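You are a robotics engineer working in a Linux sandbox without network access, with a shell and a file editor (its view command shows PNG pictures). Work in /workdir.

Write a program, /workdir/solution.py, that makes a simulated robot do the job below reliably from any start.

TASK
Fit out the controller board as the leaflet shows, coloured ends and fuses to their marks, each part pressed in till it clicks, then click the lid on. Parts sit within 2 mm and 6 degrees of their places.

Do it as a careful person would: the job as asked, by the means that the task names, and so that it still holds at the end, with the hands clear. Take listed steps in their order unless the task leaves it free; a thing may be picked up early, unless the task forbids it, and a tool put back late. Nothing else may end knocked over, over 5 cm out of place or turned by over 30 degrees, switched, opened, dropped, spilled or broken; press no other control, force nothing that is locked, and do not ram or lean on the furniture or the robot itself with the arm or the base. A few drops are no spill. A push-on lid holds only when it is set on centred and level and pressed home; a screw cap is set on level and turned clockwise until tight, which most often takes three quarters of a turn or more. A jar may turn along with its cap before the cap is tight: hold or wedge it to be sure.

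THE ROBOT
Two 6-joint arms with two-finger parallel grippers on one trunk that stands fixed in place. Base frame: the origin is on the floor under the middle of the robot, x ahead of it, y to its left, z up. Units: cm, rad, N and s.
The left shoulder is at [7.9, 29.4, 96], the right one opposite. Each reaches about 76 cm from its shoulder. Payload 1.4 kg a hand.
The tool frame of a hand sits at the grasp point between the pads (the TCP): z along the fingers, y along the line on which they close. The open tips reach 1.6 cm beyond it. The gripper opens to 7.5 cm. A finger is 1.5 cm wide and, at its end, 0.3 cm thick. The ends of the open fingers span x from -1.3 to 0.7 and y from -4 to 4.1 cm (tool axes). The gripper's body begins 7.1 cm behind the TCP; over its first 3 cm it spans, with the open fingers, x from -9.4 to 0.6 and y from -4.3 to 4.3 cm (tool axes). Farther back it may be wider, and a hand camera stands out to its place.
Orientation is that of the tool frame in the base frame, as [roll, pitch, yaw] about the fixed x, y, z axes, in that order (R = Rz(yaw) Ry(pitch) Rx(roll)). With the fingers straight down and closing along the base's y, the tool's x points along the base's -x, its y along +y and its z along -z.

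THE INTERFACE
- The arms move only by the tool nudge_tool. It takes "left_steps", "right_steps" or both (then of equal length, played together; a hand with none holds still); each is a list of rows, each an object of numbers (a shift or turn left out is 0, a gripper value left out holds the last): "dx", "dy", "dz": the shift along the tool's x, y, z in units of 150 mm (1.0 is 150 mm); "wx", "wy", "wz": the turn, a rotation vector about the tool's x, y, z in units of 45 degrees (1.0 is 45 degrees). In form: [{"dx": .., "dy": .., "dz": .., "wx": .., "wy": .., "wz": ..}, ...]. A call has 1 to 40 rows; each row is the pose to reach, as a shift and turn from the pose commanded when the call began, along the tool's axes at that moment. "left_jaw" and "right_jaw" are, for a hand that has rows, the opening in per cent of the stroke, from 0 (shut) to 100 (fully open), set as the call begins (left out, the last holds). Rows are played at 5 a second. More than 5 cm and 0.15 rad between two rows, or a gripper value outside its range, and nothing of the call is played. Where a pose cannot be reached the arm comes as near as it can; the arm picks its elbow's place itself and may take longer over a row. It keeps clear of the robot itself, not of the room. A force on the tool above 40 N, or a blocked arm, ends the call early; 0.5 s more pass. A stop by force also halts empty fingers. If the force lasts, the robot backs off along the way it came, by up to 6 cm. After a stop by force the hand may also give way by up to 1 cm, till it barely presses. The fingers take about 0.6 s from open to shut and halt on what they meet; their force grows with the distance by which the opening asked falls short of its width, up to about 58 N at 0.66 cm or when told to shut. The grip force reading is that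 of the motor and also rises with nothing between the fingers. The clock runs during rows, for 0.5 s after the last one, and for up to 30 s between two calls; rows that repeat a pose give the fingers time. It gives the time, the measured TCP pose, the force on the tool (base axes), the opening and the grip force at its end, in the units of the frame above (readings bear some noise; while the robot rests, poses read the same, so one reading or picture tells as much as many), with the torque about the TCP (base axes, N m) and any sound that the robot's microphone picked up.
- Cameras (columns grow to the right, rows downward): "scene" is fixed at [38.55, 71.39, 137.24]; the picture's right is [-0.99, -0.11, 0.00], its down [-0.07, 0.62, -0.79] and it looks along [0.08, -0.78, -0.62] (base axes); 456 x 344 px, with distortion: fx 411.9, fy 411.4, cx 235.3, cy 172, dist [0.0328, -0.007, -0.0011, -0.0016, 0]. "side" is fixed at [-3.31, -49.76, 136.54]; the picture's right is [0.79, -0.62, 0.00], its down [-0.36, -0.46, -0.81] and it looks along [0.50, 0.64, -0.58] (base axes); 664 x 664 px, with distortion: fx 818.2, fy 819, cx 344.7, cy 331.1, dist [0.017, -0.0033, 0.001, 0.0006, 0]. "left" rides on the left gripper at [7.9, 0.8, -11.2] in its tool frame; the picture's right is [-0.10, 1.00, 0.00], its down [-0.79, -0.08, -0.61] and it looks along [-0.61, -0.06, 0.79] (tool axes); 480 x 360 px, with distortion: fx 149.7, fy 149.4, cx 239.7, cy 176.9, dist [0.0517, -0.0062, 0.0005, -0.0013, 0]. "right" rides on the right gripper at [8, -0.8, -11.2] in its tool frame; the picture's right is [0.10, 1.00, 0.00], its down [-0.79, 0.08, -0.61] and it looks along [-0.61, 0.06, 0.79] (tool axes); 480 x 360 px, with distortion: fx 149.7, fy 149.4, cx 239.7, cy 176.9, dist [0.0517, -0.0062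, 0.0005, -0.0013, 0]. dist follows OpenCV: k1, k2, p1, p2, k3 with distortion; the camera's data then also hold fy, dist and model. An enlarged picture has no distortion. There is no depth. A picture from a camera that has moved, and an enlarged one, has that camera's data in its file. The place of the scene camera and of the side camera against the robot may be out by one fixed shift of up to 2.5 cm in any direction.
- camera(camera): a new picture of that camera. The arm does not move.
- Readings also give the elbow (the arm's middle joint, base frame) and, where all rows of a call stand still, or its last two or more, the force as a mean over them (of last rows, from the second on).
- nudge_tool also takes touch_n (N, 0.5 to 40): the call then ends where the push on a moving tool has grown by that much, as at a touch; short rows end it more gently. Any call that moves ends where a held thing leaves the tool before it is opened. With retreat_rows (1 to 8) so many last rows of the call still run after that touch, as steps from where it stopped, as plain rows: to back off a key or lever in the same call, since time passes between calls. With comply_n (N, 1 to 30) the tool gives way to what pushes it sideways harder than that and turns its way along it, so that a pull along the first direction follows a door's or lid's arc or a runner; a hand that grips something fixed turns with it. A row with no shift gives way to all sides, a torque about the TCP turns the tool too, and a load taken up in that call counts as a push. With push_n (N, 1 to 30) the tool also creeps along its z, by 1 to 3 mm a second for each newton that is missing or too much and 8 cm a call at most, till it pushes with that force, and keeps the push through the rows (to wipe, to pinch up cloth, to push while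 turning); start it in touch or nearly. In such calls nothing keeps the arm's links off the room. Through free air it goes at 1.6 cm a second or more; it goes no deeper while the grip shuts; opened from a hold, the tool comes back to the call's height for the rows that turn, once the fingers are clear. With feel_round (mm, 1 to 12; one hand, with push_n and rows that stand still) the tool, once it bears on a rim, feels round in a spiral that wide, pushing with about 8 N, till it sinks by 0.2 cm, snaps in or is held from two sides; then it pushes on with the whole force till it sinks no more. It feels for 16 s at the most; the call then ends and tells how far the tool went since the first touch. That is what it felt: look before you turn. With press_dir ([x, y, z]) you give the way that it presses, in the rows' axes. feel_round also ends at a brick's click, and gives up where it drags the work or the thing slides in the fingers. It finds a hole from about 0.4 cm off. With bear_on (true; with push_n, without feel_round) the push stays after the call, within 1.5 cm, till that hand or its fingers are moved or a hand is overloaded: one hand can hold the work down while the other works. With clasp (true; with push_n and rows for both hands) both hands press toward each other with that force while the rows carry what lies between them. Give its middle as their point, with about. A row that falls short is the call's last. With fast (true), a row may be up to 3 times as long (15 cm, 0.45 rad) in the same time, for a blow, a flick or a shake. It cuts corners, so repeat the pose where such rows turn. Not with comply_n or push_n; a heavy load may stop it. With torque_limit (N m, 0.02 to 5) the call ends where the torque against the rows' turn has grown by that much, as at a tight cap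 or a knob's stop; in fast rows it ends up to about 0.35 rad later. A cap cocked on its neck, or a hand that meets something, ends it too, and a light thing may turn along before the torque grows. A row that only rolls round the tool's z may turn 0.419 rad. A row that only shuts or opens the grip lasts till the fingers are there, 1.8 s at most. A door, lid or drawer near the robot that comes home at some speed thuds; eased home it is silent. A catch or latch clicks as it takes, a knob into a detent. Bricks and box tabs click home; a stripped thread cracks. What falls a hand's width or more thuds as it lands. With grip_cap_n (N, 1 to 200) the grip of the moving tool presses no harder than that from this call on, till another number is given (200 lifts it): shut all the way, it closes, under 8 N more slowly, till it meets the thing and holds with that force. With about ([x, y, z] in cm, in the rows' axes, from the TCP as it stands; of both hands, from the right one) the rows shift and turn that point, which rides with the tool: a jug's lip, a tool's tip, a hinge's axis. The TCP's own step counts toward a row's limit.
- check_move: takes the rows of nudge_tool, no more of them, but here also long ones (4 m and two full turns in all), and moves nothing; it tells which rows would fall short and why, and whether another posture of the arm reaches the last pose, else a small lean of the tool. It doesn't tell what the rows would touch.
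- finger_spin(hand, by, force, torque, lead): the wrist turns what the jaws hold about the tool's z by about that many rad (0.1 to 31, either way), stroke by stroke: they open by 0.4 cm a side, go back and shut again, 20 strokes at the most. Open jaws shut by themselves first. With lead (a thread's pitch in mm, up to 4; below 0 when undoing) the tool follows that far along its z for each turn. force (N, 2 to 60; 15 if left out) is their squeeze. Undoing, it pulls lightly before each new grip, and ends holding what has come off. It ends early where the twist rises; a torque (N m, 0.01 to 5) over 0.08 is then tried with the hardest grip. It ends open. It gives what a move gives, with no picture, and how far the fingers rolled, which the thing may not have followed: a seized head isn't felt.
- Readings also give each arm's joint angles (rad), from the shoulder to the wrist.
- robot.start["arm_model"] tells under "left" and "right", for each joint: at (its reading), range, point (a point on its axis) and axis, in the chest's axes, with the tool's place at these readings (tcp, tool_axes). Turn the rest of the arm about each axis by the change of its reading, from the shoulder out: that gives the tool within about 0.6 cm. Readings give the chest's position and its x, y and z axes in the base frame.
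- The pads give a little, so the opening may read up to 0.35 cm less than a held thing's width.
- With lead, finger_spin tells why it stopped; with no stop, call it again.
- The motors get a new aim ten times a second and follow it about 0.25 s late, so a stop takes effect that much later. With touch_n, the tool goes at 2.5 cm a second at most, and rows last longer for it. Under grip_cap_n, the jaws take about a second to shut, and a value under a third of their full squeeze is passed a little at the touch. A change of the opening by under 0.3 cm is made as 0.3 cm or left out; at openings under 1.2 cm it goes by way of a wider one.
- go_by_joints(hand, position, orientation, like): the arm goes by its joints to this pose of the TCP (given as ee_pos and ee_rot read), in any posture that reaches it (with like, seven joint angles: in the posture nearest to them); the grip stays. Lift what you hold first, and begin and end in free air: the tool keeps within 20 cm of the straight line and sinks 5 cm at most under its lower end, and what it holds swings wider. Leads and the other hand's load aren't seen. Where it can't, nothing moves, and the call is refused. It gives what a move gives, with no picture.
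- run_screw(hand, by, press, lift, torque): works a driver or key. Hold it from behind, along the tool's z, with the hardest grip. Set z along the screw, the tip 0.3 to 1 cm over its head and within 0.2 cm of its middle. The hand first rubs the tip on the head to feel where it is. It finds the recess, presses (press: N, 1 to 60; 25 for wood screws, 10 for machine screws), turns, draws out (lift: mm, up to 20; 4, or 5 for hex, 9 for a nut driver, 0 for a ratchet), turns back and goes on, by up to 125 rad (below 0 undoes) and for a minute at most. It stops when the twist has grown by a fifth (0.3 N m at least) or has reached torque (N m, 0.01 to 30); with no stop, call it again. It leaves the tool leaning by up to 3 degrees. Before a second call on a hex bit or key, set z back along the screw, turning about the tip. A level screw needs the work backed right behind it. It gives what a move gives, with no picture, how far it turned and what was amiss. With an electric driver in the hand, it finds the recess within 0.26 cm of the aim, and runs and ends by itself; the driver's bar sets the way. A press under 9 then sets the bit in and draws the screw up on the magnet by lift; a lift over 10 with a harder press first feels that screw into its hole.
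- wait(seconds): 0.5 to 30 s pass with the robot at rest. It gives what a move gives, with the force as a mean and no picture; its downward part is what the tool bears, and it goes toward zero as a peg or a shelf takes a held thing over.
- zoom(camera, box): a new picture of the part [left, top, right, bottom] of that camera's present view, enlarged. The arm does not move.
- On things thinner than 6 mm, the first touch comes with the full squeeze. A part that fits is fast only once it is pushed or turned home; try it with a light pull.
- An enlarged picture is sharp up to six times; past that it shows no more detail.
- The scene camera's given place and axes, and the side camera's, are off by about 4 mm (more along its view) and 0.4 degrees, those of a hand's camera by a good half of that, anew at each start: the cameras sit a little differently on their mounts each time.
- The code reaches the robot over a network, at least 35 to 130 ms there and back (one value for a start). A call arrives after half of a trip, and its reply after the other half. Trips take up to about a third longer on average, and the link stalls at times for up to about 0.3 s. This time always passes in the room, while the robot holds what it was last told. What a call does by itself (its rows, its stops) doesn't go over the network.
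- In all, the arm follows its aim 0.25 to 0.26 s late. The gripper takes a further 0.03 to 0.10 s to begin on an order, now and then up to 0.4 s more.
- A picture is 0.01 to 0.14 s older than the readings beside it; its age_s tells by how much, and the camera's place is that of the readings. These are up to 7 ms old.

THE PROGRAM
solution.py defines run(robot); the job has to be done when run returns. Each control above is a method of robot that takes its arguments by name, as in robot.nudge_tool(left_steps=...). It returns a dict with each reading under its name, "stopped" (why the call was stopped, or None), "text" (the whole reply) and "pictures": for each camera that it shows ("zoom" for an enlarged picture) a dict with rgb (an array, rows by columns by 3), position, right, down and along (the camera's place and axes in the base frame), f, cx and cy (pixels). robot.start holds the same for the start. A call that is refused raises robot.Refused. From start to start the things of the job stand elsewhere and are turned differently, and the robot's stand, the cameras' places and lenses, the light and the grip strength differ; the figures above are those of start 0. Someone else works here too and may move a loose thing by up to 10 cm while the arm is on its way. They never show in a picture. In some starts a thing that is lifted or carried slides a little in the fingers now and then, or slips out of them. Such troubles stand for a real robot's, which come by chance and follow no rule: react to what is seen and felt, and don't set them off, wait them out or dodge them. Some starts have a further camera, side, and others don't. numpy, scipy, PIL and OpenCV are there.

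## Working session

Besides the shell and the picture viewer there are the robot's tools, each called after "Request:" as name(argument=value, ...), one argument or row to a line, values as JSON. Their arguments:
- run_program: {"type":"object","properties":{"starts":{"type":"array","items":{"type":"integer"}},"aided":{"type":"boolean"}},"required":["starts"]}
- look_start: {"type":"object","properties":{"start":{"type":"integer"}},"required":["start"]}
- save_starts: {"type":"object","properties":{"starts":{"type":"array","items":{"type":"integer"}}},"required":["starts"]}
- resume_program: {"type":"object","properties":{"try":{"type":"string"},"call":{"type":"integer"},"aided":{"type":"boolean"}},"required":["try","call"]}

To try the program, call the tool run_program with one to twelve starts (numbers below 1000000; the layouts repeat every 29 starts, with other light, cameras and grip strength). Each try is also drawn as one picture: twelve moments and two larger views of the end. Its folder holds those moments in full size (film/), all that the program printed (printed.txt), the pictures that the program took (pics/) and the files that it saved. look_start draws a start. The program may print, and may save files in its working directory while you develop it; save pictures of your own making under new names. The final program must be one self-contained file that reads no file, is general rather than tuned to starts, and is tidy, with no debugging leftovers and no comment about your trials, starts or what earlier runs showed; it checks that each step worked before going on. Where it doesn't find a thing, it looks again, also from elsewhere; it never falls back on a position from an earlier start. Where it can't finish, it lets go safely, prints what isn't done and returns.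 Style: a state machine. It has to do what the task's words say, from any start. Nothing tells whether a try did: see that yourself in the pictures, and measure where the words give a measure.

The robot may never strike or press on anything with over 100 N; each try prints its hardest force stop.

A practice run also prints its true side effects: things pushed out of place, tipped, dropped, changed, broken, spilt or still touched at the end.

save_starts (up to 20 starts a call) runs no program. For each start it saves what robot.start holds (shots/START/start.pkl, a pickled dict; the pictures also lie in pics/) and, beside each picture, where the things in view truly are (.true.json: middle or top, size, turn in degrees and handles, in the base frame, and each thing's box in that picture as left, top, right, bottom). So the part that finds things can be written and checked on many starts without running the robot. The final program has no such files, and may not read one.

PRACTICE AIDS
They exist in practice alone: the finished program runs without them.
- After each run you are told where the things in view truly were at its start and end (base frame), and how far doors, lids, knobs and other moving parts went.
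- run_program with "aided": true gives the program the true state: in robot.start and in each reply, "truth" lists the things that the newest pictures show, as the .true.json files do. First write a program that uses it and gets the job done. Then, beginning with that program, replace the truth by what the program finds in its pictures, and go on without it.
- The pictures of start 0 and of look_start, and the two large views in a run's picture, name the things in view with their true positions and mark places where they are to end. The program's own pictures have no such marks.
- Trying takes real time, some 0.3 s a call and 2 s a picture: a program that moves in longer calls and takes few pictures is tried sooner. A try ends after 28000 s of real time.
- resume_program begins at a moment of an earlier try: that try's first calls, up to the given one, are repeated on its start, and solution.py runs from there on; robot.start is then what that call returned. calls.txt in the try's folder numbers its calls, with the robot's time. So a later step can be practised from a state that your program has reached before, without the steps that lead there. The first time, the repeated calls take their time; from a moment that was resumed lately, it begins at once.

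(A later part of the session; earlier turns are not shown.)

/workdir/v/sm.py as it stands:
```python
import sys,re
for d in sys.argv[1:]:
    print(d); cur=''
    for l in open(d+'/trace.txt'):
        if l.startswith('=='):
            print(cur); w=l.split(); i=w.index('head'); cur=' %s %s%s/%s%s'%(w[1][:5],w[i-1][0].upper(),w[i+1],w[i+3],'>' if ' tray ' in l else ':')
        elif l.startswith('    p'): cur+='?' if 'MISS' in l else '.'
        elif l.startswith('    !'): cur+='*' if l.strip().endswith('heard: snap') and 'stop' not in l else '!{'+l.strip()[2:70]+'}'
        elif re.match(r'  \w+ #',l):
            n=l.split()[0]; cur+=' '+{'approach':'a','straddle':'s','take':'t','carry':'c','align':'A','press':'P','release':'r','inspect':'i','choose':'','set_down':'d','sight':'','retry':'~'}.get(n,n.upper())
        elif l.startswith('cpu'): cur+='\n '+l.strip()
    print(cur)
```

Request:
run_program(
  starts=[66,137,140,142,143,144,148,136,132,131,121,141],
)

```text
start 66: the program ran to its end; ended at 1000 s after 577 calls; force stops 0; side effects: none; picture: runs/025_start66/film.png
truly, at the start (base frame, cm): controller board middle [51.7, 15.9, 75.0], turned -99.0 degrees; motor driver middle [55.4, -0.4, 75.6], turned -90.0 degrees; motor driver middle [55.5, -5.4, 75.6], turned -90.0 degrees; motor driver middle [55.5, -10.4, 75.6], turned -90.0 degrees; motor driver middle [50.6, -0.5, 75.6], turned -90.0 degrees; motor driver middle [50.7, -5.5, 75.6], turned -90.0 degrees; red blade fuse middle [36.4, -0.6, 75.4], turned -90.0 degrees; blue blade fuse middle [36.5, -5.6, 75.4], turned -90.0 degrees; terminal block middle [45.3, -0.5, 75.4], turned -90.0 degrees; terminal block middle [45.4, -5.5, 75.4], turned -90.0 degrees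; plug-in relay middle [50.0, -10.5, 75.8], turned -90.0 degrees; radio module middle [39.9, -10.6, 75.3], turned -90.0 degrees; fan lid middle [46.1, -21.5, 77.5], turned 0.0 degrees; antistatic tray middle [46.0, -13.2, 74.6], turned -90.0 degrees; purple t-shirt middle [40.8, 40.9, 77.9], its own corners (two of the hem, then the upper outer ends) [[44.0, 45.0, 74.5], [41.5, 40.1, 74.5], [29.6, 39.8, 74.5], [36.9, 43.4, 74.5]], the middle of its top edge [38.4, 41.7, 81.3], 16% lying open; laundry basket middle [40.8, 42.0, 77.5], turned -90.0 degrees
truly, at the end (base frame, cm): controller board middle [51.7, 16.0, 75.0], turned -99.0 degrees; motor driver middle [55.9, 18.6, 76.4], turned -98.0 degrees; motor driver middle [54.5, 9.1, 76.4], turned -98.0 degrees; motor driver middle [54.9, 12.2, 76.4], turned -98.0 degrees; motor driver middle [56.4, 21.7, 76.4], turned -98.0 degrees; motor driver middle [55.4, 15.4, 76.4], turned -98.0 degrees; red blade fuse middle [52.4, 22.4, 76.1], turned 81.0 degrees; blue blade fuse middle [51.9, 18.8, 76.1], turned 81.0 degrees; terminal block middle [48.6, 22.9, 76.1], turned -99.0 degrees; terminal block middle [48.0, 19.4, 76.1], turned -98.0 degrees; plug-in relay middle [49.3, 14.9, 76.6], turned -99.0 degrees; radio module middle [48.7, 10.4, 76.1], turned -99.0 degrees; fan lid middle [51.7, 16.0, 78.0], turned 81.0 degrees; purple t-shirt middle [40.8, 40.9, 77.9], its own corners (two of the hem, then the upper outer ends) [[44.0, 45.0, 74.5], [41.5, 40.1, 74.5], [29.6, 39.8, 74.5], [36.9, 43.4, 74.5]], the middle of its top edge [38.4, 41.7, 81.3], 16% lying open; laundry basket middle [40.8, 42.0, 77.5], turned -90.0 degrees; folded teal t-shirt middle [44.1, -43.5, 77.1], turned -89.0 degrees
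All parts and the lid have clicked in.

start 137: the program ran to its end; ended at 869 s after 492 calls; force stops 0; side effects: none; picture: runs/025_start137/film.png
truly, at the start (base frame, cm): controller board middle [49.0, 23.0, 75.0], turned 177.0 degrees; motor driver middle [52.1, 5.1, 75.6], turned -88.0 degrees; motor driver middle [52.2, 0.1, 75.6], turned -88.0 degrees; motor driver middle [52.3, -4.9, 75.6], turned -88.0 degrees; motor driver middle [47.3, 5.0, 75.6], turned -88.0 degrees; motor driver middle [47.4, 0.0, 75.6], turned -88.0 degrees; red blade fuse middle [33.1, 4.6, 75.4], turned -88.0 degrees; blue blade fuse middle [33.2, -0.4, 75.4], turned -88.0 degrees; terminal block middle [42.0, 4.8, 75.4], turned -88.0 degrees; terminal block middle [42.1, -0.2, 75.4], turned -88.0 degrees; plug-in relay middle [46.8, -5.0, 75.8], turned -88.0 degrees; radio module middle [36.7, -5.3, 75.3], turned -88.0 degrees; fan lid middle [43.1, -16.1, 77.5], turned 2.0 degrees; antistatic tray middle [42.9, -7.8, 74.6], turned -88.0 degrees; folded teal t-shirt middle [44.1, -38.5, 77.1], turned -89.0 degrees; folded teal t-shirt middle [45.0, -39.2, 75.0], turned -91.0 degrees
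truly, at the end (base frame, cm): controller board middle [49.0, 23.0, 75.0], turned 177.0 degrees; motor driver middle [48.8, 19.2, 76.4], turned 177.0 degrees; motor driver middle [45.6, 19.4, 76.4], turned 178.0 degrees; motor driver middle [42.4, 19.5, 76.4], turned 177.0 degrees; motor driver middle [52.0, 19.0, 76.4], turned 177.0 degrees; motor driver middle [55.2, 18.8, 76.4], turned 177.0 degrees; red blade fuse middle [55.5, 22.8, 76.1], turned -3.0 degrees; blue blade fuse middle [51.8, 23.0, 76.1], turned -3.0 degrees; terminal block middle [55.7, 26.7, 76.1], turned 177.0 degrees; terminal block middle [52.1, 26.9, 76.1], turned 177.0 degrees; plug-in relay middle [47.8, 25.2, 76.6], turned -3.0 degrees; radio module middle [43.2, 25.4, 76.1], turned 176.0 degrees; fan lid middle [49.0, 23.0, 78.0], turned 177.0 degrees; purple t-shirt middle [40.8, 45.9, 77.9], its own corners (two of the hem, then the upper outer ends) [[44.0, 50.0, 74.5], [41.5, 45.1, 74.5], [29.6, 44.8, 74.5], [36.9, 48.4, 74.5]], the middle of its top edge [38.4, 46.7, 81.3], 16% lying open; folded teal t-shirt middle [44.1, -38.5, 77.1], turned -89.0 degrees; laundry basket middle [40.8, 47.0, 77.5], turned -90.0 degrees
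All parts and the lid have clicked in.

start 140: the program ran to its end; ended at 918 s after 543 calls; force stops 0; side effects: none; picture: runs/025_start140/film.png
truly, at the start (base frame, cm): controller board middle [49.0, 20.5, 75.0], turned -89.0 degrees; motor driver middle [55.2, 5.2, 75.6], turned -88.0 degrees; motor driver middle [55.3, 0.2, 75.6], turned -88.0 degrees; motor driver middle [55.5, -4.8, 75.6], turned -88.0 degrees; motor driver middle [50.4, 5.0, 75.6], turned -88.0 degrees; motor driver middle [50.5, 0.0, 75.6], turned -88.0 degrees; red blade fuse middle [36.2, 4.5, 75.4], turned -88.0 degrees; blue blade fuse middle [36.3, -0.5, 75.4], turned -88.0 degrees; terminal block middle [45.1, 4.8, 75.4], turned -88.0 degrees; terminal block middle [45.2, -0.2, 75.4], turned -88.0 degrees; plug-in relay middle [50.0, -5.0, 75.8], turned -88.0 degrees; radio module middle [39.9, -5.4, 75.3], turned -88.0 degrees; fan lid middle [46.4, -16.1, 77.5], turned 2.0 degrees; purple t-shirt middle [40.8, 45.9, 77.9], its own corners (two of the hem, then the upper outer ends) [[44.0, 50.0, 74.5], [41.5, 45.1, 74.5], [29.6, 44.8, 74.5], [36.9, 48.4, 74.5]], the middle of its top edge [38.4, 46.7, 81.3], 16% lying open; antistatic tray middle [46.1, -7.8, 74.6], turned -88.0 degrees; laundry basket middle [40.8, 47.0, 77.5], turned -90.0 degrees
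truly, at the end (base frame, cm): controller board middle [49.0, 20.5, 75.0], turned -89.0 degrees; motor driver middle [52.8, 20.6, 76.4], turned -89.0 degrees; motor driver middle [52.7, 23.8, 76.4], turned -89.0 degrees; motor driver middle [52.7, 27.0, 76.4], turned -88.0 degrees; motor driver middle [52.9, 14.2, 76.4], turned -89.0 degrees; motor driver middle [52.8, 17.4, 76.4], turned -88.0 degrees; red blade fuse middle [48.7, 27.0, 76.1], turned 91.0 degrees; blue blade fuse middle [48.7, 23.4, 76.1], turned -88.0 degrees; terminal block middle [44.8, 23.3, 76.1], turned -89.0 degrees; terminal block middle [44.8, 26.9, 76.1], turned -89.0 degrees; plug-in relay middle [46.8, 19.1, 76.6], turned -90.0 degrees; radio module middle [47.0, 14.5, 76.1], turned -89.0 degrees; fan lid middle [49.0, 20.5, 78.0], turned -89.0 degrees; purple t-shirt middle [40.8, 45.9, 77.9], its own corners (two of the hem, then the upper outer ends) [[44.0, 50.0, 74.5], [41.5, 45.1, 74.5], [29.6, 44.8, 74.5], [36.9, 48.4, 74.5]], the middle of its top edge [38.4, 46.7, 81.3], 16% lying open; folded teal t-shirt middle [44.1, -38.5, 77.1], turned -89.0 degrees; laundry basket middle [40.8, 47.0, 77.5], turned -90.0 degrees
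All parts and the lid have clicked in.

start 142: the program ran to its end; ended at 1061 s after 573 calls; force stops 5, the hardest at 64 N; side effects: none; picture: runs/025_start142/film.png
truly, at the start (base frame, cm): controller board middle [41.6, 11.0, 75.0], turned -161.0 degrees; motor driver middle [51.5, -5.7, 75.6], turned -93.0 degrees; motor driver middle [51.3, -10.7, 75.6], turned -93.0 degrees; motor driver middle [51.0, -15.7, 75.6], turned -93.0 degrees; motor driver middle [46.7, -5.5, 75.6], turned -93.0 degrees; motor driver middle [46.5, -10.5, 75.6], turned -93.0 degrees; red blade fuse middle [32.5, -4.8, 75.4], turned -93.0 degrees; blue blade fuse middle [32.3, -9.8, 75.4], turned -93.0 degrees; terminal block middle [41.4, -5.2, 75.4], turned -93.0 degrees; terminal block middle [41.2, -10.2, 75.4], turned -93.0 degrees; plug-in relay middle [45.5, -15.4, 75.8], turned -93.0 degrees; radio module middle [35.4, -14.9, 75.3], turned -93.0 degrees; fan lid middle [40.9, -26.2, 77.5], turned -3.0 degrees; antistatic tray middle [41.4, -17.9, 74.6], turned -93.0 degrees; purple t-shirt middle [35.8, 35.9, 77.9], its own corners (two of the hem, then the upper outer ends) [[39.0, 40.0, 74.5], [36.5, 35.1, 74.5], [24.6, 34.8, 74.5], [31.9, 38.4, 74.5]], the middle of its top edge [33.4, 36.7, 81.3], 16% lying open; folded teal t-shirt middle [39.1, -48.5, 77.1], turned -89.0 degrees
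truly, at the end (base frame, cm): controller board middle [41.6, 11.0, 75.0], turned -161.0 degrees; motor driver middle [36.8, 5.3, 76.4], turned -161.0 degrees; motor driver middle [42.9, 7.4, 76.4], turned -161.0 degrees; motor driver middle [39.9, 6.4, 76.4], turned -161.0 degrees; motor driver middle [45.9, 8.4, 76.4], turned -161.0 degrees; motor driver middle [48.9, 9.5, 76.4], turned -161.0 degrees; red blade fuse middle [47.7, 13.3, 76.1], turned 19.0 degrees; blue blade fuse middle [44.3, 12.1, 76.1], turned 19.0 degrees; terminal block middle [46.4, 16.9, 76.1], turned -161.0 degrees; terminal block middle [43.0, 15.8, 76.1], turned -161.0 degrees; plug-in relay middle [39.6, 12.6, 76.6], turned 19.0 degrees; radio module middle [35.3, 11.1, 76.1], turned -161.0 degrees; fan lid middle [43.6, -22.1, 77.5], turned 88.0 degrees; purple t-shirt middle [35.8, 35.9, 77.9], its own corners (two of the hem, then the upper outer ends) [[39.0, 40.0, 74.5], [36.5, 35.1, 74.5], [24.6, 34.8, 74.5], [31.9, 38.4, 74.5]], the middle of its top edge [33.4, 36.7, 81.3], 16% lying open; laundry basket middle [35.8, 37.0, 77.5], turned -90.0 degrees; folded teal t-shirt middle [39.1, -48.5, 77.1], turned -89.0 degrees
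Stopped: the arm keeps being stopped.
Not fitted: lid

start 143: the program ran to its end; ended at 941 s after 556 calls; force stops 0; side effects: none; picture: runs/025_start143/film.png
truly, at the start (base frame, cm): controller board middle [48.0, 16.0, 75.0], turned -91.0 degrees; motor driver middle [53.7, -0.5, 75.6], turned -91.0 degrees; motor driver middle [53.6, -5.5, 75.6], turned -91.0 degrees; motor driver middle [53.5, -10.5, 75.6], turned -91.0 degrees; motor driver middle [48.9, -0.5, 75.6], turned -91.0 degrees; motor driver middle [48.8, -5.5, 75.6], turned -91.0 degrees; red blade fuse middle [34.7, -0.2, 75.4], turned -91.0 degrees; blue blade fuse middle [34.6, -5.2, 75.4], turned -91.0 degrees; terminal block middle [43.6, -0.4, 75.4], turned -91.0 degrees; terminal block middle [43.5, -5.4, 75.4], turned -91.0 degrees; plug-in relay middle [48.0, -10.5, 75.8], turned -91.0 degrees; radio module middle [37.9, -10.3, 75.3], turned -91.0 degrees; fan lid middle [43.8, -21.4, 77.5], turned -1.0 degrees; antistatic tray middle [44.0, -13.1, 74.6], turned -91.0 degrees; purple t-shirt middle [40.8, 40.9, 77.9], its own corners (two of the hem, then the upper outer ends) [[44.0, 45.0, 74.5], [41.5, 40.1, 74.5], [29.6, 39.8, 74.5], [36.9, 43.4, 74.5]], the middle of its top edge [38.4, 41.7, 81.3], 16% lying open; laundry basket middle [40.8, 42.0, 77.5], turned -90.0 degrees
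truly, at the end (base frame, cm): controller board middle [48.0, 16.0, 75.0], turned -91.0 degrees; motor driver middle [51.9, 19.2, 76.4], turned -90.0 degrees; motor driver middle [51.8, 12.8, 76.4], turned -90.0 degrees; motor driver middle [51.8, 16.0, 76.4], turned -91.0 degrees; motor driver middle [51.9, 22.4, 76.4], turned -90.0 degrees; motor driver middle [51.7, 9.6, 76.4], turned -91.0 degrees; red blade fuse middle [47.9, 22.5, 76.1], turned 89.0 degrees; blue blade fuse middle [47.9, 18.9, 76.1], turned -91.0 degrees; terminal block middle [44.0, 22.5, 76.1], turned -91.0 degrees; terminal block middle [44.0, 18.9, 76.1], turned -91.0 degrees; plug-in relay middle [45.8, 14.7, 76.6], turned -90.0 degrees; radio module middle [45.9, 10.1, 76.2], turned -91.0 degrees; fan lid middle [48.0, 16.0, 78.0], turned -91.0 degrees; purple t-shirt middle [40.8, 40.9, 77.9], its own corners (two of the hem, then the upper outer ends) [[44.0, 45.0, 74.5], [41.5, 40.1, 74.5], [29.6, 39.8, 74.5], [36.9, 43.4, 74.5]], the middle of its top edge [38.4, 41.7, 81.3], 16% lying open; laundry basket middle [40.8, 42.0, 77.5], turned -90.0 degrees; folded teal t-shirt middle [44.1, -43.5, 77.1], turned -89.0 degrees
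All parts and the lid have clicked in.

start 144: the program ran to its end; ended at 1031 s after 580 calls; force stops 0; side effects: none; picture: runs/025_start144/film.png
truly, at the start (base frame, cm): controller board middle [47.0, 23.0, 75.0], turned 3.0 degrees; motor driver middle [56.4, 7.2, 75.6], turned -80.0 degrees; motor driver middle [57.3, 2.3, 75.6], turned -80.0 degrees; motor driver middle [58.1, -2.6, 75.6], turned -80.0 degrees; motor driver middle [51.7, 6.4, 75.6], turned -80.0 degrees; motor driver middle [52.5, 1.5, 75.6], turned -80.0 degrees; red blade fuse middle [37.7, 4.1, 75.4], turned -80.0 degrees; blue blade fuse middle [38.5, -0.9, 75.4], turned -80.0 degrees; terminal block middle [46.5, 5.6, 75.4], turned -80.0 degrees; terminal block middle [47.3, 0.6, 75.4], turned -80.0 degrees; plug-in relay middle [52.7, -3.5, 75.8], turned -80.0 degrees; radio module middle [42.7, -5.2, 75.3], turned -80.0 degrees; fan lid middle [50.5, -15.1, 77.5], turned 10.0 degrees; folded teal t-shirt middle [49.1, -38.5, 77.1], turned -89.0 degrees; folded teal t-shirt middle [50.0, -39.2, 75.0], turned -91.0 degrees; antistatic tray middle [49.2, -6.9, 74.6], turned -80.0 degrees
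truly, at the end (base frame, cm): controller board middle [47.0, 23.0, 75.0], turned 3.0 degrees; motor driver middle [46.8, 26.8, 76.4], turned 3.0 degrees; motor driver middle [40.4, 26.5, 76.4], turned 4.0 degrees; motor driver middle [43.6, 26.6, 76.4], turned 4.0 degrees; motor driver middle [53.2, 27.2, 76.4], turned 3.0 degrees; motor driver middle [50.0, 27.0, 76.4], turned 3.0 degrees; red blade fuse middle [40.7, 22.5, 76.1], turned 3.0 degrees; blue blade fuse middle [44.3, 22.7, 76.1], turned 3.0 degrees; terminal block middle [44.5, 18.8, 76.1], turned 3.0 degrees; terminal block middle [40.9, 18.6, 76.1], turned 3.0 degrees; plug-in relay middle [48.6, 20.9, 76.6], turned -177.0 degrees; radio module middle [53.1, 21.3, 76.1], turned 3.0 degrees; fan lid middle [47.0, 23.0, 78.0], turned -177.0 degrees; purple t-shirt middle [45.8, 45.9, 77.9], its own corners (two of the hem, then the upper outer ends) [[49.0, 50.0, 74.5], [46.5, 45.1, 74.5], [34.6, 44.8, 74.5], [41.9, 48.4, 74.5]], the middle of its top edge [43.4, 46.7, 81.3], 16% lying open; folded teal t-shirt middle [49.1, -38.5, 77.1], turned -89.0 degrees; laundry basket middle [45.8, 47.0, 77.5], turned -90.0 degrees
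All parts and the lid have clicked in.

start 148: the program ran to its end; ended at 1032 s after 611 calls; force stops 0; side effects: none; picture: runs/025_start148/film.png
truly, at the start (base frame, cm): controller board middle [45.7, 10.8, 75.0], turned -87.0 degrees; motor driver middle [52.8, -4.7, 75.6], turned -88.0 degrees; motor driver middle [53.0, -9.7, 75.6], turned -88.0 degrees; motor driver middle [53.2, -14.7, 75.6], turned -88.0 degrees; motor driver middle [48.0, -4.9, 75.6], turned -88.0 degrees; motor driver middle [48.2, -9.9, 75.6], turned -88.0 degrees; red blade fuse middle [33.8, -5.5, 75.4], turned -88.0 degrees; blue blade fuse middle [34.0, -10.5, 75.4], turned -88.0 degrees; terminal block middle [42.7, -5.1, 75.4], turned -88.0 degrees; terminal block middle [42.9, -10.1, 75.4], turned -88.0 degrees; plug-in relay middle [47.7, -14.9, 75.8], turned -88.0 degrees; radio module middle [37.6, -15.3, 75.3], turned -88.0 degrees; fan lid middle [44.2, -26.0, 77.5], turned 2.0 degrees; antistatic tray middle [43.8, -17.8, 74.6], turned -88.0 degrees; folded teal t-shirt middle [39.1, -48.5, 77.1], turned -89.0 degrees; folded teal t-shirt middle [40.0, -49.2, 75.0], turned -91.0 degrees
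truly, at the end (base frame, cm): controller board middle [45.6, 10.9, 75.0], turned -87.0 degrees; motor driver middle [49.1, 17.5, 76.4], turned -86.0 degrees; motor driver middle [49.2, 14.3, 76.4], turned -86.0 degrees; motor driver middle [49.4, 11.1, 76.4], turned -86.0 degrees; motor driver middle [49.7, 4.7, 76.4], turned -87.0 degrees; motor driver middle [49.6, 7.9, 76.4], turned -87.0 degrees; red blade fuse middle [45.1, 17.2, 76.1], turned -86.0 degrees; blue blade fuse middle [45.3, 13.7, 76.1], turned -87.0 degrees; terminal block middle [41.4, 13.5, 76.1], turned -87.0 degrees; terminal block middle [41.2, 17.1, 76.1], turned -87.0 degrees; plug-in relay middle [43.5, 9.4, 76.6], turned -86.0 degrees; radio module middle [43.8, 4.8, 76.1], turned -87.0 degrees; fan lid middle [45.6, 10.9, 78.0], turned -87.0 degrees; purple t-shirt middle [35.8, 35.9, 77.9], its own corners (two of the hem, then the upper outer ends) [[39.0, 40.0, 74.5], [36.5, 35.1, 74.5], [24.6, 34.8, 74.5], [31.9, 38.4, 74.5]], the middle of its top edge [33.4, 36.7, 81.3], 16% lying open; laundry basket middle [35.8, 37.0, 77.5], turned -90.0 degrees; folded teal t-shirt middle [39.1, -48.5, 77.1], turned -89.0 degrees
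All parts and the lid have clicked in.

start 136: the program ran to its end; ended at 1122 s after 645 calls; force stops 0; side effects: none; picture: runs/025_start136/film.png
truly, at the start (base frame, cm): controller board middle [55.5, 17.1, 75.0], turned -175.0 degrees; motor driver middle [56.8, 2.6, 75.6], turned -91.0 degrees; motor driver middle [56.7, -2.4, 75.6], turned -91.0 degrees; motor driver middle [56.6, -7.4, 75.6], turned -91.0 degrees; motor driver middle [52.0, 2.8, 75.6], turned -91.0 degrees; motor driver middle [51.9, -2.2, 75.6], turned -91.0 degrees; red blade fuse middle [37.8, 3.1, 75.4], turned -91.0 degrees; blue blade fuse middle [37.7, -1.9, 75.4], turned -91.0 degrees; terminal block middle [46.7, 2.9, 75.4], turned -91.0 degrees; terminal block middle [46.6, -2.1, 75.4], turned -91.0 degrees; plug-in relay middle [51.1, -7.2, 75.8], turned -91.0 degrees; radio module middle [41.0, -7.0, 75.3], turned -91.0 degrees; fan lid middle [46.8, -18.1, 77.5], turned -1.0 degrees; antistatic tray middle [47.0, -9.8, 74.6], turned -91.0 degrees; purple t-shirt middle [45.8, 40.9, 77.9], its own corners (two of the hem, then the upper outer ends) [[49.0, 45.0, 74.5], [46.5, 40.1, 74.5], [34.6, 39.8, 74.5], [41.9, 43.4, 74.5]], the middle of its top edge [43.4, 41.7, 81.3], 16% lying open; laundry basket middle [45.8, 42.0, 77.5], turned -90.0 degrees
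truly, at the end (base frame, cm): controller board middle [55.5, 17.1, 75.0], turned -175.0 degrees; motor driver middle [52.6, 13.0, 76.4], turned -175.0 degrees; motor driver middle [49.4, 12.8, 76.4], turned -175.0 degrees; motor driver middle [62.2, 13.8, 76.4], turned -174.0 degrees; motor driver middle [55.8, 13.3, 76.4], turned -174.0 degrees; motor driver middle [59.0, 13.6, 76.4], turned -175.0 degrees; red blade fuse middle [61.8, 17.8, 76.1], turned 7.0 degrees; blue blade fuse middle [58.2, 17.5, 76.1], turned 5.0 degrees; terminal block middle [61.5, 21.7, 76.1], turned -175.0 degrees; terminal block middle [57.9, 21.4, 76.1], turned -175.0 degrees; plug-in relay middle [53.9, 19.2, 76.6], turned 4.0 degrees; radio module middle [49.3, 18.7, 76.2], turned -175.0 degrees; fan lid middle [55.5, 17.1, 78.0], turned 5.0 degrees; purple t-shirt middle [45.8, 40.9, 77.9], its own corners (two of the hem, then the upper outer ends) [[49.0, 45.0, 74.5], [46.5, 40.1, 74.5], [34.6, 39.8, 74.5], [41.9, 43.4, 74.5]], the middle of its top edge [43.4, 41.7, 81.3], 16% lying open; laundry basket middle [45.8, 42.0, 77.5], turned -90.0 degrees; folded teal t-shirt middle [49.1, -43.5, 77.1], turned -89.0 degrees
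All parts and the lid have clicked in.

start 132: the program ran to its end; ended at 1314 s after 768 calls; force stops 0; side effects: none; picture: runs/025_start132/film.png
truly, at the start (base frame, cm): controller board middle [50.2, 16.0, 75.0], turned -171.0 degrees; motor driver middle [57.8, 1.5, 75.6], turned -88.0 degrees; motor driver middle [58.0, -3.5, 75.6], turned -88.0 degrees; motor driver middle [58.1, -8.5, 75.6], turned -88.0 degrees; motor driver middle [53.0, 1.4, 75.6], turned -88.0 degrees; motor driver middle [53.2, -3.6, 75.6], turned -88.0 degrees; red blade fuse middle [38.8, 1.0, 75.4], turned -88.0 degrees; blue blade fuse middle [39.0, -4.0, 75.4], turned -88.0 degrees; terminal block middle [47.7, 1.2, 75.4], turned -88.0 degrees; terminal block middle [47.9, -3.8, 75.4], turned -88.0 degrees; plug-in relay middle [52.6, -8.6, 75.8], turned -88.0 degrees; radio module middle [42.5, -8.9, 75.3], turned -88.0 degrees; fan lid middle [48.9, -19.7, 77.5], turned 2.0 degrees; antistatic tray middle [48.7, -11.4, 74.6], turned -88.0 degrees; purple t-shirt middle [45.8, 40.9, 77.9], its own corners (two of the hem, then the upper outer ends) [[49.0, 45.0, 74.5], [46.5, 40.1, 74.5], [34.6, 39.8, 74.5], [41.9, 43.4, 74.5]], the middle of its top edge [43.4, 41.7, 81.3], 16% lying open; folded teal t-shirt middle [49.1, -43.5, 77.1], turned -89.0 degrees
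truly, at the end (base frame, cm): controller board middle [50.2, 15.9, 75.0], turned -171.0 degrees; motor driver middle [44.5, 11.2, 76.4], turned -171.0 degrees; motor driver middle [47.6, 11.7, 76.4], turned -170.0 degrees; motor driver middle [50.8, 12.2, 76.4], turned -170.0 degrees; motor driver middle [57.1, 13.2, 76.4], turned -170.0 degrees; motor driver middle [53.9, 12.7, 76.4], turned -170.0 degrees; red blade fuse middle [56.5, 17.2, 76.1], turned 9.0 degrees; blue blade fuse middle [52.9, 16.6, 76.1], turned 9.0 degrees; terminal block middle [55.8, 21.0, 76.1], turned -171.0 degrees; terminal block middle [52.3, 20.4, 76.1], turned -171.0 degrees; plug-in relay middle [48.4, 17.9, 76.6], turned 9.0 degrees; radio module middle [43.9, 17.1, 76.1], turned -171.0 degrees; fan lid middle [50.2, 15.9, 78.0], turned 9.0 degrees; purple t-shirt middle [45.8, 40.9, 77.9], its own corners (two of the hem, then the upper outer ends) [[49.0, 45.0, 74.5], [46.5, 40.1, 74.5], [34.6, 39.8, 74.5], [41.9, 43.4, 74.5]], the middle of its top edge [43.4, 41.7, 81.3], 16% lying open; laundry basket middle [45.8, 42.0, 77.5], turned -90.0 degrees; folded teal t-shirt middle [49.1, -43.5, 77.1], turned -89.0 degrees
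All parts and the lid have clicked in.

start 131: the program ran to its end; ended at 1087 s after 615 calls; force stops 0; side effects: none; picture: runs/025_start131/film.png
truly, at the start (base frame, cm): controller board middle [48.8, 15.5, 75.0], turned -90.0 degrees; motor driver middle [58.5, 0.0, 75.6], turned -90.0 degrees; motor driver middle [58.5, -5.0, 75.6], turned -90.0 degrees; motor driver middle [58.5, -10.0, 75.6], turned -90.0 degrees; motor driver middle [53.7, 0.0, 75.6], turned -90.0 degrees; motor driver middle [53.7, -5.0, 75.6], turned -90.0 degrees; red blade fuse middle [39.5, 0.1, 75.4], turned -90.0 degrees; blue blade fuse middle [39.5, -4.9, 75.4], turned -90.0 degrees; terminal block middle [48.4, 0.0, 75.4], turned -90.0 degrees; terminal block middle [48.4, -5.0, 75.4], turned -90.0 degrees; plug-in relay middle [53.0, -10.0, 75.8], turned -90.0 degrees; radio module middle [42.9, -9.9, 75.3], turned -90.0 degrees; fan lid middle [49.0, -21.0, 77.5], turned 0.0 degrees; folded teal t-shirt middle [44.1, -43.5, 77.1], turned -89.0 degrees; folded teal t-shirt middle [45.0, -44.2, 75.0], turned -91.0 degrees; antistatic tray middle [49.0, -12.7, 74.6], turned -90.0 degrees
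truly, at the end (base frame, cm): controller board middle [48.7, 15.4, 75.0], turned -90.0 degrees; motor driver middle [52.5, 21.9, 76.4], turned -89.0 degrees; motor driver middle [52.5, 18.7, 76.4], turned -89.0 degrees; motor driver middle [52.5, 15.5, 76.4], turned -89.0 degrees; motor driver middle [52.6, 9.1, 76.4], turned -89.0 degrees; motor driver middle [52.5, 12.3, 76.4], turned -89.0 degrees; red blade fuse middle [48.5, 21.8, 76.1], turned 90.0 degrees; blue blade fuse middle [48.5, 18.2, 76.1], turned -90.0 degrees; terminal block middle [44.6, 18.2, 76.1], turned -90.0 degrees; terminal block middle [44.6, 21.8, 76.1], turned -90.0 degrees; plug-in relay middle [46.5, 14.0, 76.6], turned -90.0 degrees; radio module middle [46.6, 9.4, 76.1], turned -89.0 degrees; fan lid middle [48.7, 15.4, 78.0], turned 90.0 degrees; purple t-shirt middle [40.8, 40.9, 77.9], its own corners (two of the hem, then the upper outer ends) [[44.0, 45.0, 74.5], [41.5, 40.1, 74.5], [29.6, 39.8, 74.5], [36.9, 43.4, 74.5]], the middle of its top edge [38.4, 41.7, 81.3], 16% lying open; laundry basket middle [40.8, 42.0, 77.5], turned -90.0 degrees; folded teal t-shirt middle [44.1, -43.5, 77.1], turned -89.0 degrees
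All parts and the lid have clicked in.

start 121: the program ran to its end; ended at 1355 s after 781 calls; force stops 0; side effects: none; picture: runs/025_start121/film.png
truly, at the start (base frame, cm): controller board middle [56.0, 10.5, 75.0], turned 168.0 degrees; motor driver middle [60.4, -5.3, 75.6], turned -93.0 degrees; motor driver middle [60.1, -10.3, 75.6], turned -93.0 degrees; motor driver middle [59.8, -15.3, 75.6], turned -93.0 degrees; motor driver middle [55.6, -5.0, 75.6], turned -93.0 degrees; motor driver middle [55.3, -10.0, 75.6], turned -93.0 degrees; red blade fuse middle [41.4, -4.2, 75.4], turned -93.0 degrees; blue blade fuse middle [41.1, -9.2, 75.4], turned -93.0 degrees; terminal block middle [50.3, -4.7, 75.4], turned -93.0 degrees; terminal block middle [50.0, -9.7, 75.4], turned -93.0 degrees; plug-in relay middle [54.3, -14.9, 75.8], turned -93.0 degrees; radio module middle [44.2, -14.4, 75.3], turned -93.0 degrees; fan lid middle [49.7, -25.7, 77.5], turned -3.0 degrees; antistatic tray middle [50.2, -17.4, 74.6], turned -93.0 degrees; folded teal t-shirt middle [49.1, -48.5, 77.1], turned -89.0 degrees; folded teal t-shirt middle [50.0, -49.2, 75.0], turned -91.0 degrees
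truly, at the end (base frame, cm): controller board middle [55.9, 10.6, 75.0], turned 168.0 degrees; motor driver middle [48.9, 8.2, 76.4], turned 168.0 degrees; motor driver middle [52.0, 7.5, 76.4], turned 169.0 degrees; motor driver middle [58.3, 6.2, 76.4], turned 168.0 degrees; motor driver middle [55.1, 6.9, 76.4], turned 168.0 degrees; motor driver middle [61.4, 5.6, 76.4], turned 168.0 degrees; red blade fuse middle [62.2, 9.5, 76.1], turned -11.0 degrees; blue blade fuse middle [58.7, 10.2, 76.1], turned -11.0 degrees; terminal block middle [59.5, 14.0, 76.1], turned 168.0 degrees; terminal block middle [63.0, 13.3, 76.1], turned 168.0 degrees; plug-in relay middle [55.0, 13.1, 76.6], turned -12.0 degrees; radio module middle [50.5, 13.9, 76.1], turned 168.0 degrees; fan lid middle [55.9, 10.6, 78.0], turned 168.0 degrees; purple t-shirt middle [45.8, 35.9, 77.9], its own corners (two of the hem, then the upper outer ends) [[49.0, 40.0, 74.5], [46.5, 35.1, 74.5], [34.6, 34.8, 74.5], [41.9, 38.4, 74.5]], the middle of its top edge [43.4, 36.7, 81.3], 16% lying open; laundry basket middle [45.8, 37.0, 77.5], turned -90.0 degrees; folded teal t-shirt middle [49.1, -48.5, 77.1], turned -89.0 degrees
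All parts and the lid have clicked in.

start 141: the program ran to its end; ended at 1220 s after 686 calls; force stops 0; side effects: none; picture: runs/025_start141/film.png
truly, at the start (base frame, cm): controller board middle [52.9, 11.6, 75.0], turned 16.0 degrees; motor driver middle [57.8, -6.4, 75.6], turned -90.0 degrees; motor driver middle [57.8, -11.4, 75.6], turned -90.0 degrees; motor driver middle [57.8, -16.4, 75.6], turned -90.0 degrees; motor driver middle [53.0, -6.4, 75.6], turned -90.0 degrees; motor driver middle [53.0, -11.4, 75.6], turned -90.0 degrees; red blade fuse middle [38.8, -6.3, 75.4], turned -90.0 degrees; blue blade fuse middle [38.8, -11.3, 75.4], turned -90.0 degrees; terminal block middle [47.7, -6.4, 75.4], turned -90.0 degrees; terminal block middle [47.7, -11.4, 75.4], turned -90.0 degrees; plug-in relay middle [52.3, -16.4, 75.8], turned -90.0 degrees; radio module middle [42.2, -16.4, 75.3], turned -90.0 degrees; fan lid middle [48.2, -27.4, 77.5], turned 0.0 degrees; antistatic tray middle [48.2, -19.1, 74.6], turned -90.0 degrees; purple t-shirt middle [45.8, 35.9, 77.9], its own corners (two of the hem, then the upper outer ends) [[49.0, 40.0, 74.5], [46.5, 35.1, 74.5], [34.6, 34.8, 74.5], [41.9, 38.4, 74.5]], the middle of its top edge [43.4, 36.7, 81.3], 16% lying open; laundry basket middle [45.8, 37.0, 77.5], turned -90.0 degrees
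truly, at the end (base frame, cm): controller board middle [52.9, 11.6, 75.0], turned 16.0 degrees; motor driver middle [45.7, 13.4, 76.4], turned 16.0 degrees; motor driver middle [48.7, 14.3, 76.4], turned 17.0 degrees; motor driver middle [51.8, 15.3, 76.4], turned 17.0 degrees; motor driver middle [54.9, 16.2, 76.4], turned 17.0 degrees; motor driver middle [57.9, 17.1, 76.4], turned 17.0 degrees; red blade fuse middle [46.9, 9.6, 76.1], turned 16.0 degrees; blue blade fuse middle [50.2, 10.6, 76.1], turned 16.0 degrees; terminal block middle [51.4, 6.9, 76.1], turned 17.0 degrees; terminal block middle [47.9, 5.9, 76.1], turned 17.0 degrees; plug-in relay middle [54.8, 9.9, 76.6], turned 16.0 degrees; radio module middle [59.2, 11.3, 76.1], turned 17.0 degrees; fan lid middle [52.9, 11.6, 78.0], turned -163.0 degrees; purple t-shirt middle [45.8, 35.9, 77.9], its own corners (two of the hem, then the upper outer ends) [[49.0, 40.0, 74.5], [46.5, 35.1, 74.5], [34.6, 34.8, 74.5], [41.9, 38.4, 74.5]], the middle of its top edge [43.4, 36.7, 81.3], 16% lying open; laundry basket middle [45.8, 37.0, 77.5], turned -90.0 degrees; folded teal t-shirt middle [49.1, -48.5, 77.1], turned -89.0 degrees
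All parts and the lid have clicked in.
```

```bash
cd /workdir && ls runs | tail -20 && python3 v/sm.py runs/025_*142* 2>&1 | tail -60
```

```text
024_start123
024_start124
024_start125
024_start128
024_start129
024_start130
024_start134
024_start135
025_start121
025_start131
025_start132
025_start136
025_start137
025_start140
025_start141
025_start142
025_start143
025_start144
025_start148
025_start66
runs/025_start142
 CALIBRATE.. SURVEY?............ SEARCH........... 
 motor R90/10> a. s... t. c d. r i. 
 motor L90/15: a. s... t. c . A.. P....*. r i. 
 motor R90/10> a. s... t. c d. r i. 
 motor L90/15: a. s... t. c . A.. P....*. r i. 
 motor R180/20: a. s... t. c . A.. P.....*. r i. 
 motor R180/15: a. s... t. c . A.. P....*. r i. 
 motor R180/20: a. s.... t. c . A.. P....*. r i. 
 red L180/10: a. s... t. c . A.. P....*. r i. 
 blue L180/15: a. s... t. c . A.. P....*. r i. 
 termi L90/20: a. s.... t? c . A... P....*. r i. 
 termi R90/10> a. s... t. c d. r i. 
 termi L90/10: a. s... t. c . A.. P...*. r i. 
 relay R-90/30: a. s.... t. c . A.. P..... ~ . A.. P.......*. r i. 
 radio R180/15: a. s... t. c . A.. P....*. r i. 
 lid R0/25: a. s... t. c!{538 left hand out of reach, approached as far as the arm can: row 8 } RECOVER  c!{544 left hand out of reach, approached as far as the arm can: row 8 } RECOVER  c!{550 left hand out of reach, approached as far as the arm can: row 8 } RECOVER  c!{556 left hand out of reach, approached as far as the arm can: row 8 } RECOVER  c!{562 left hand out of reach, approached as far as the arm can: row 8 } RECOVER PUT_BACK c d. r i.  FINISH
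 cpu 92.720687789 pics 254
```

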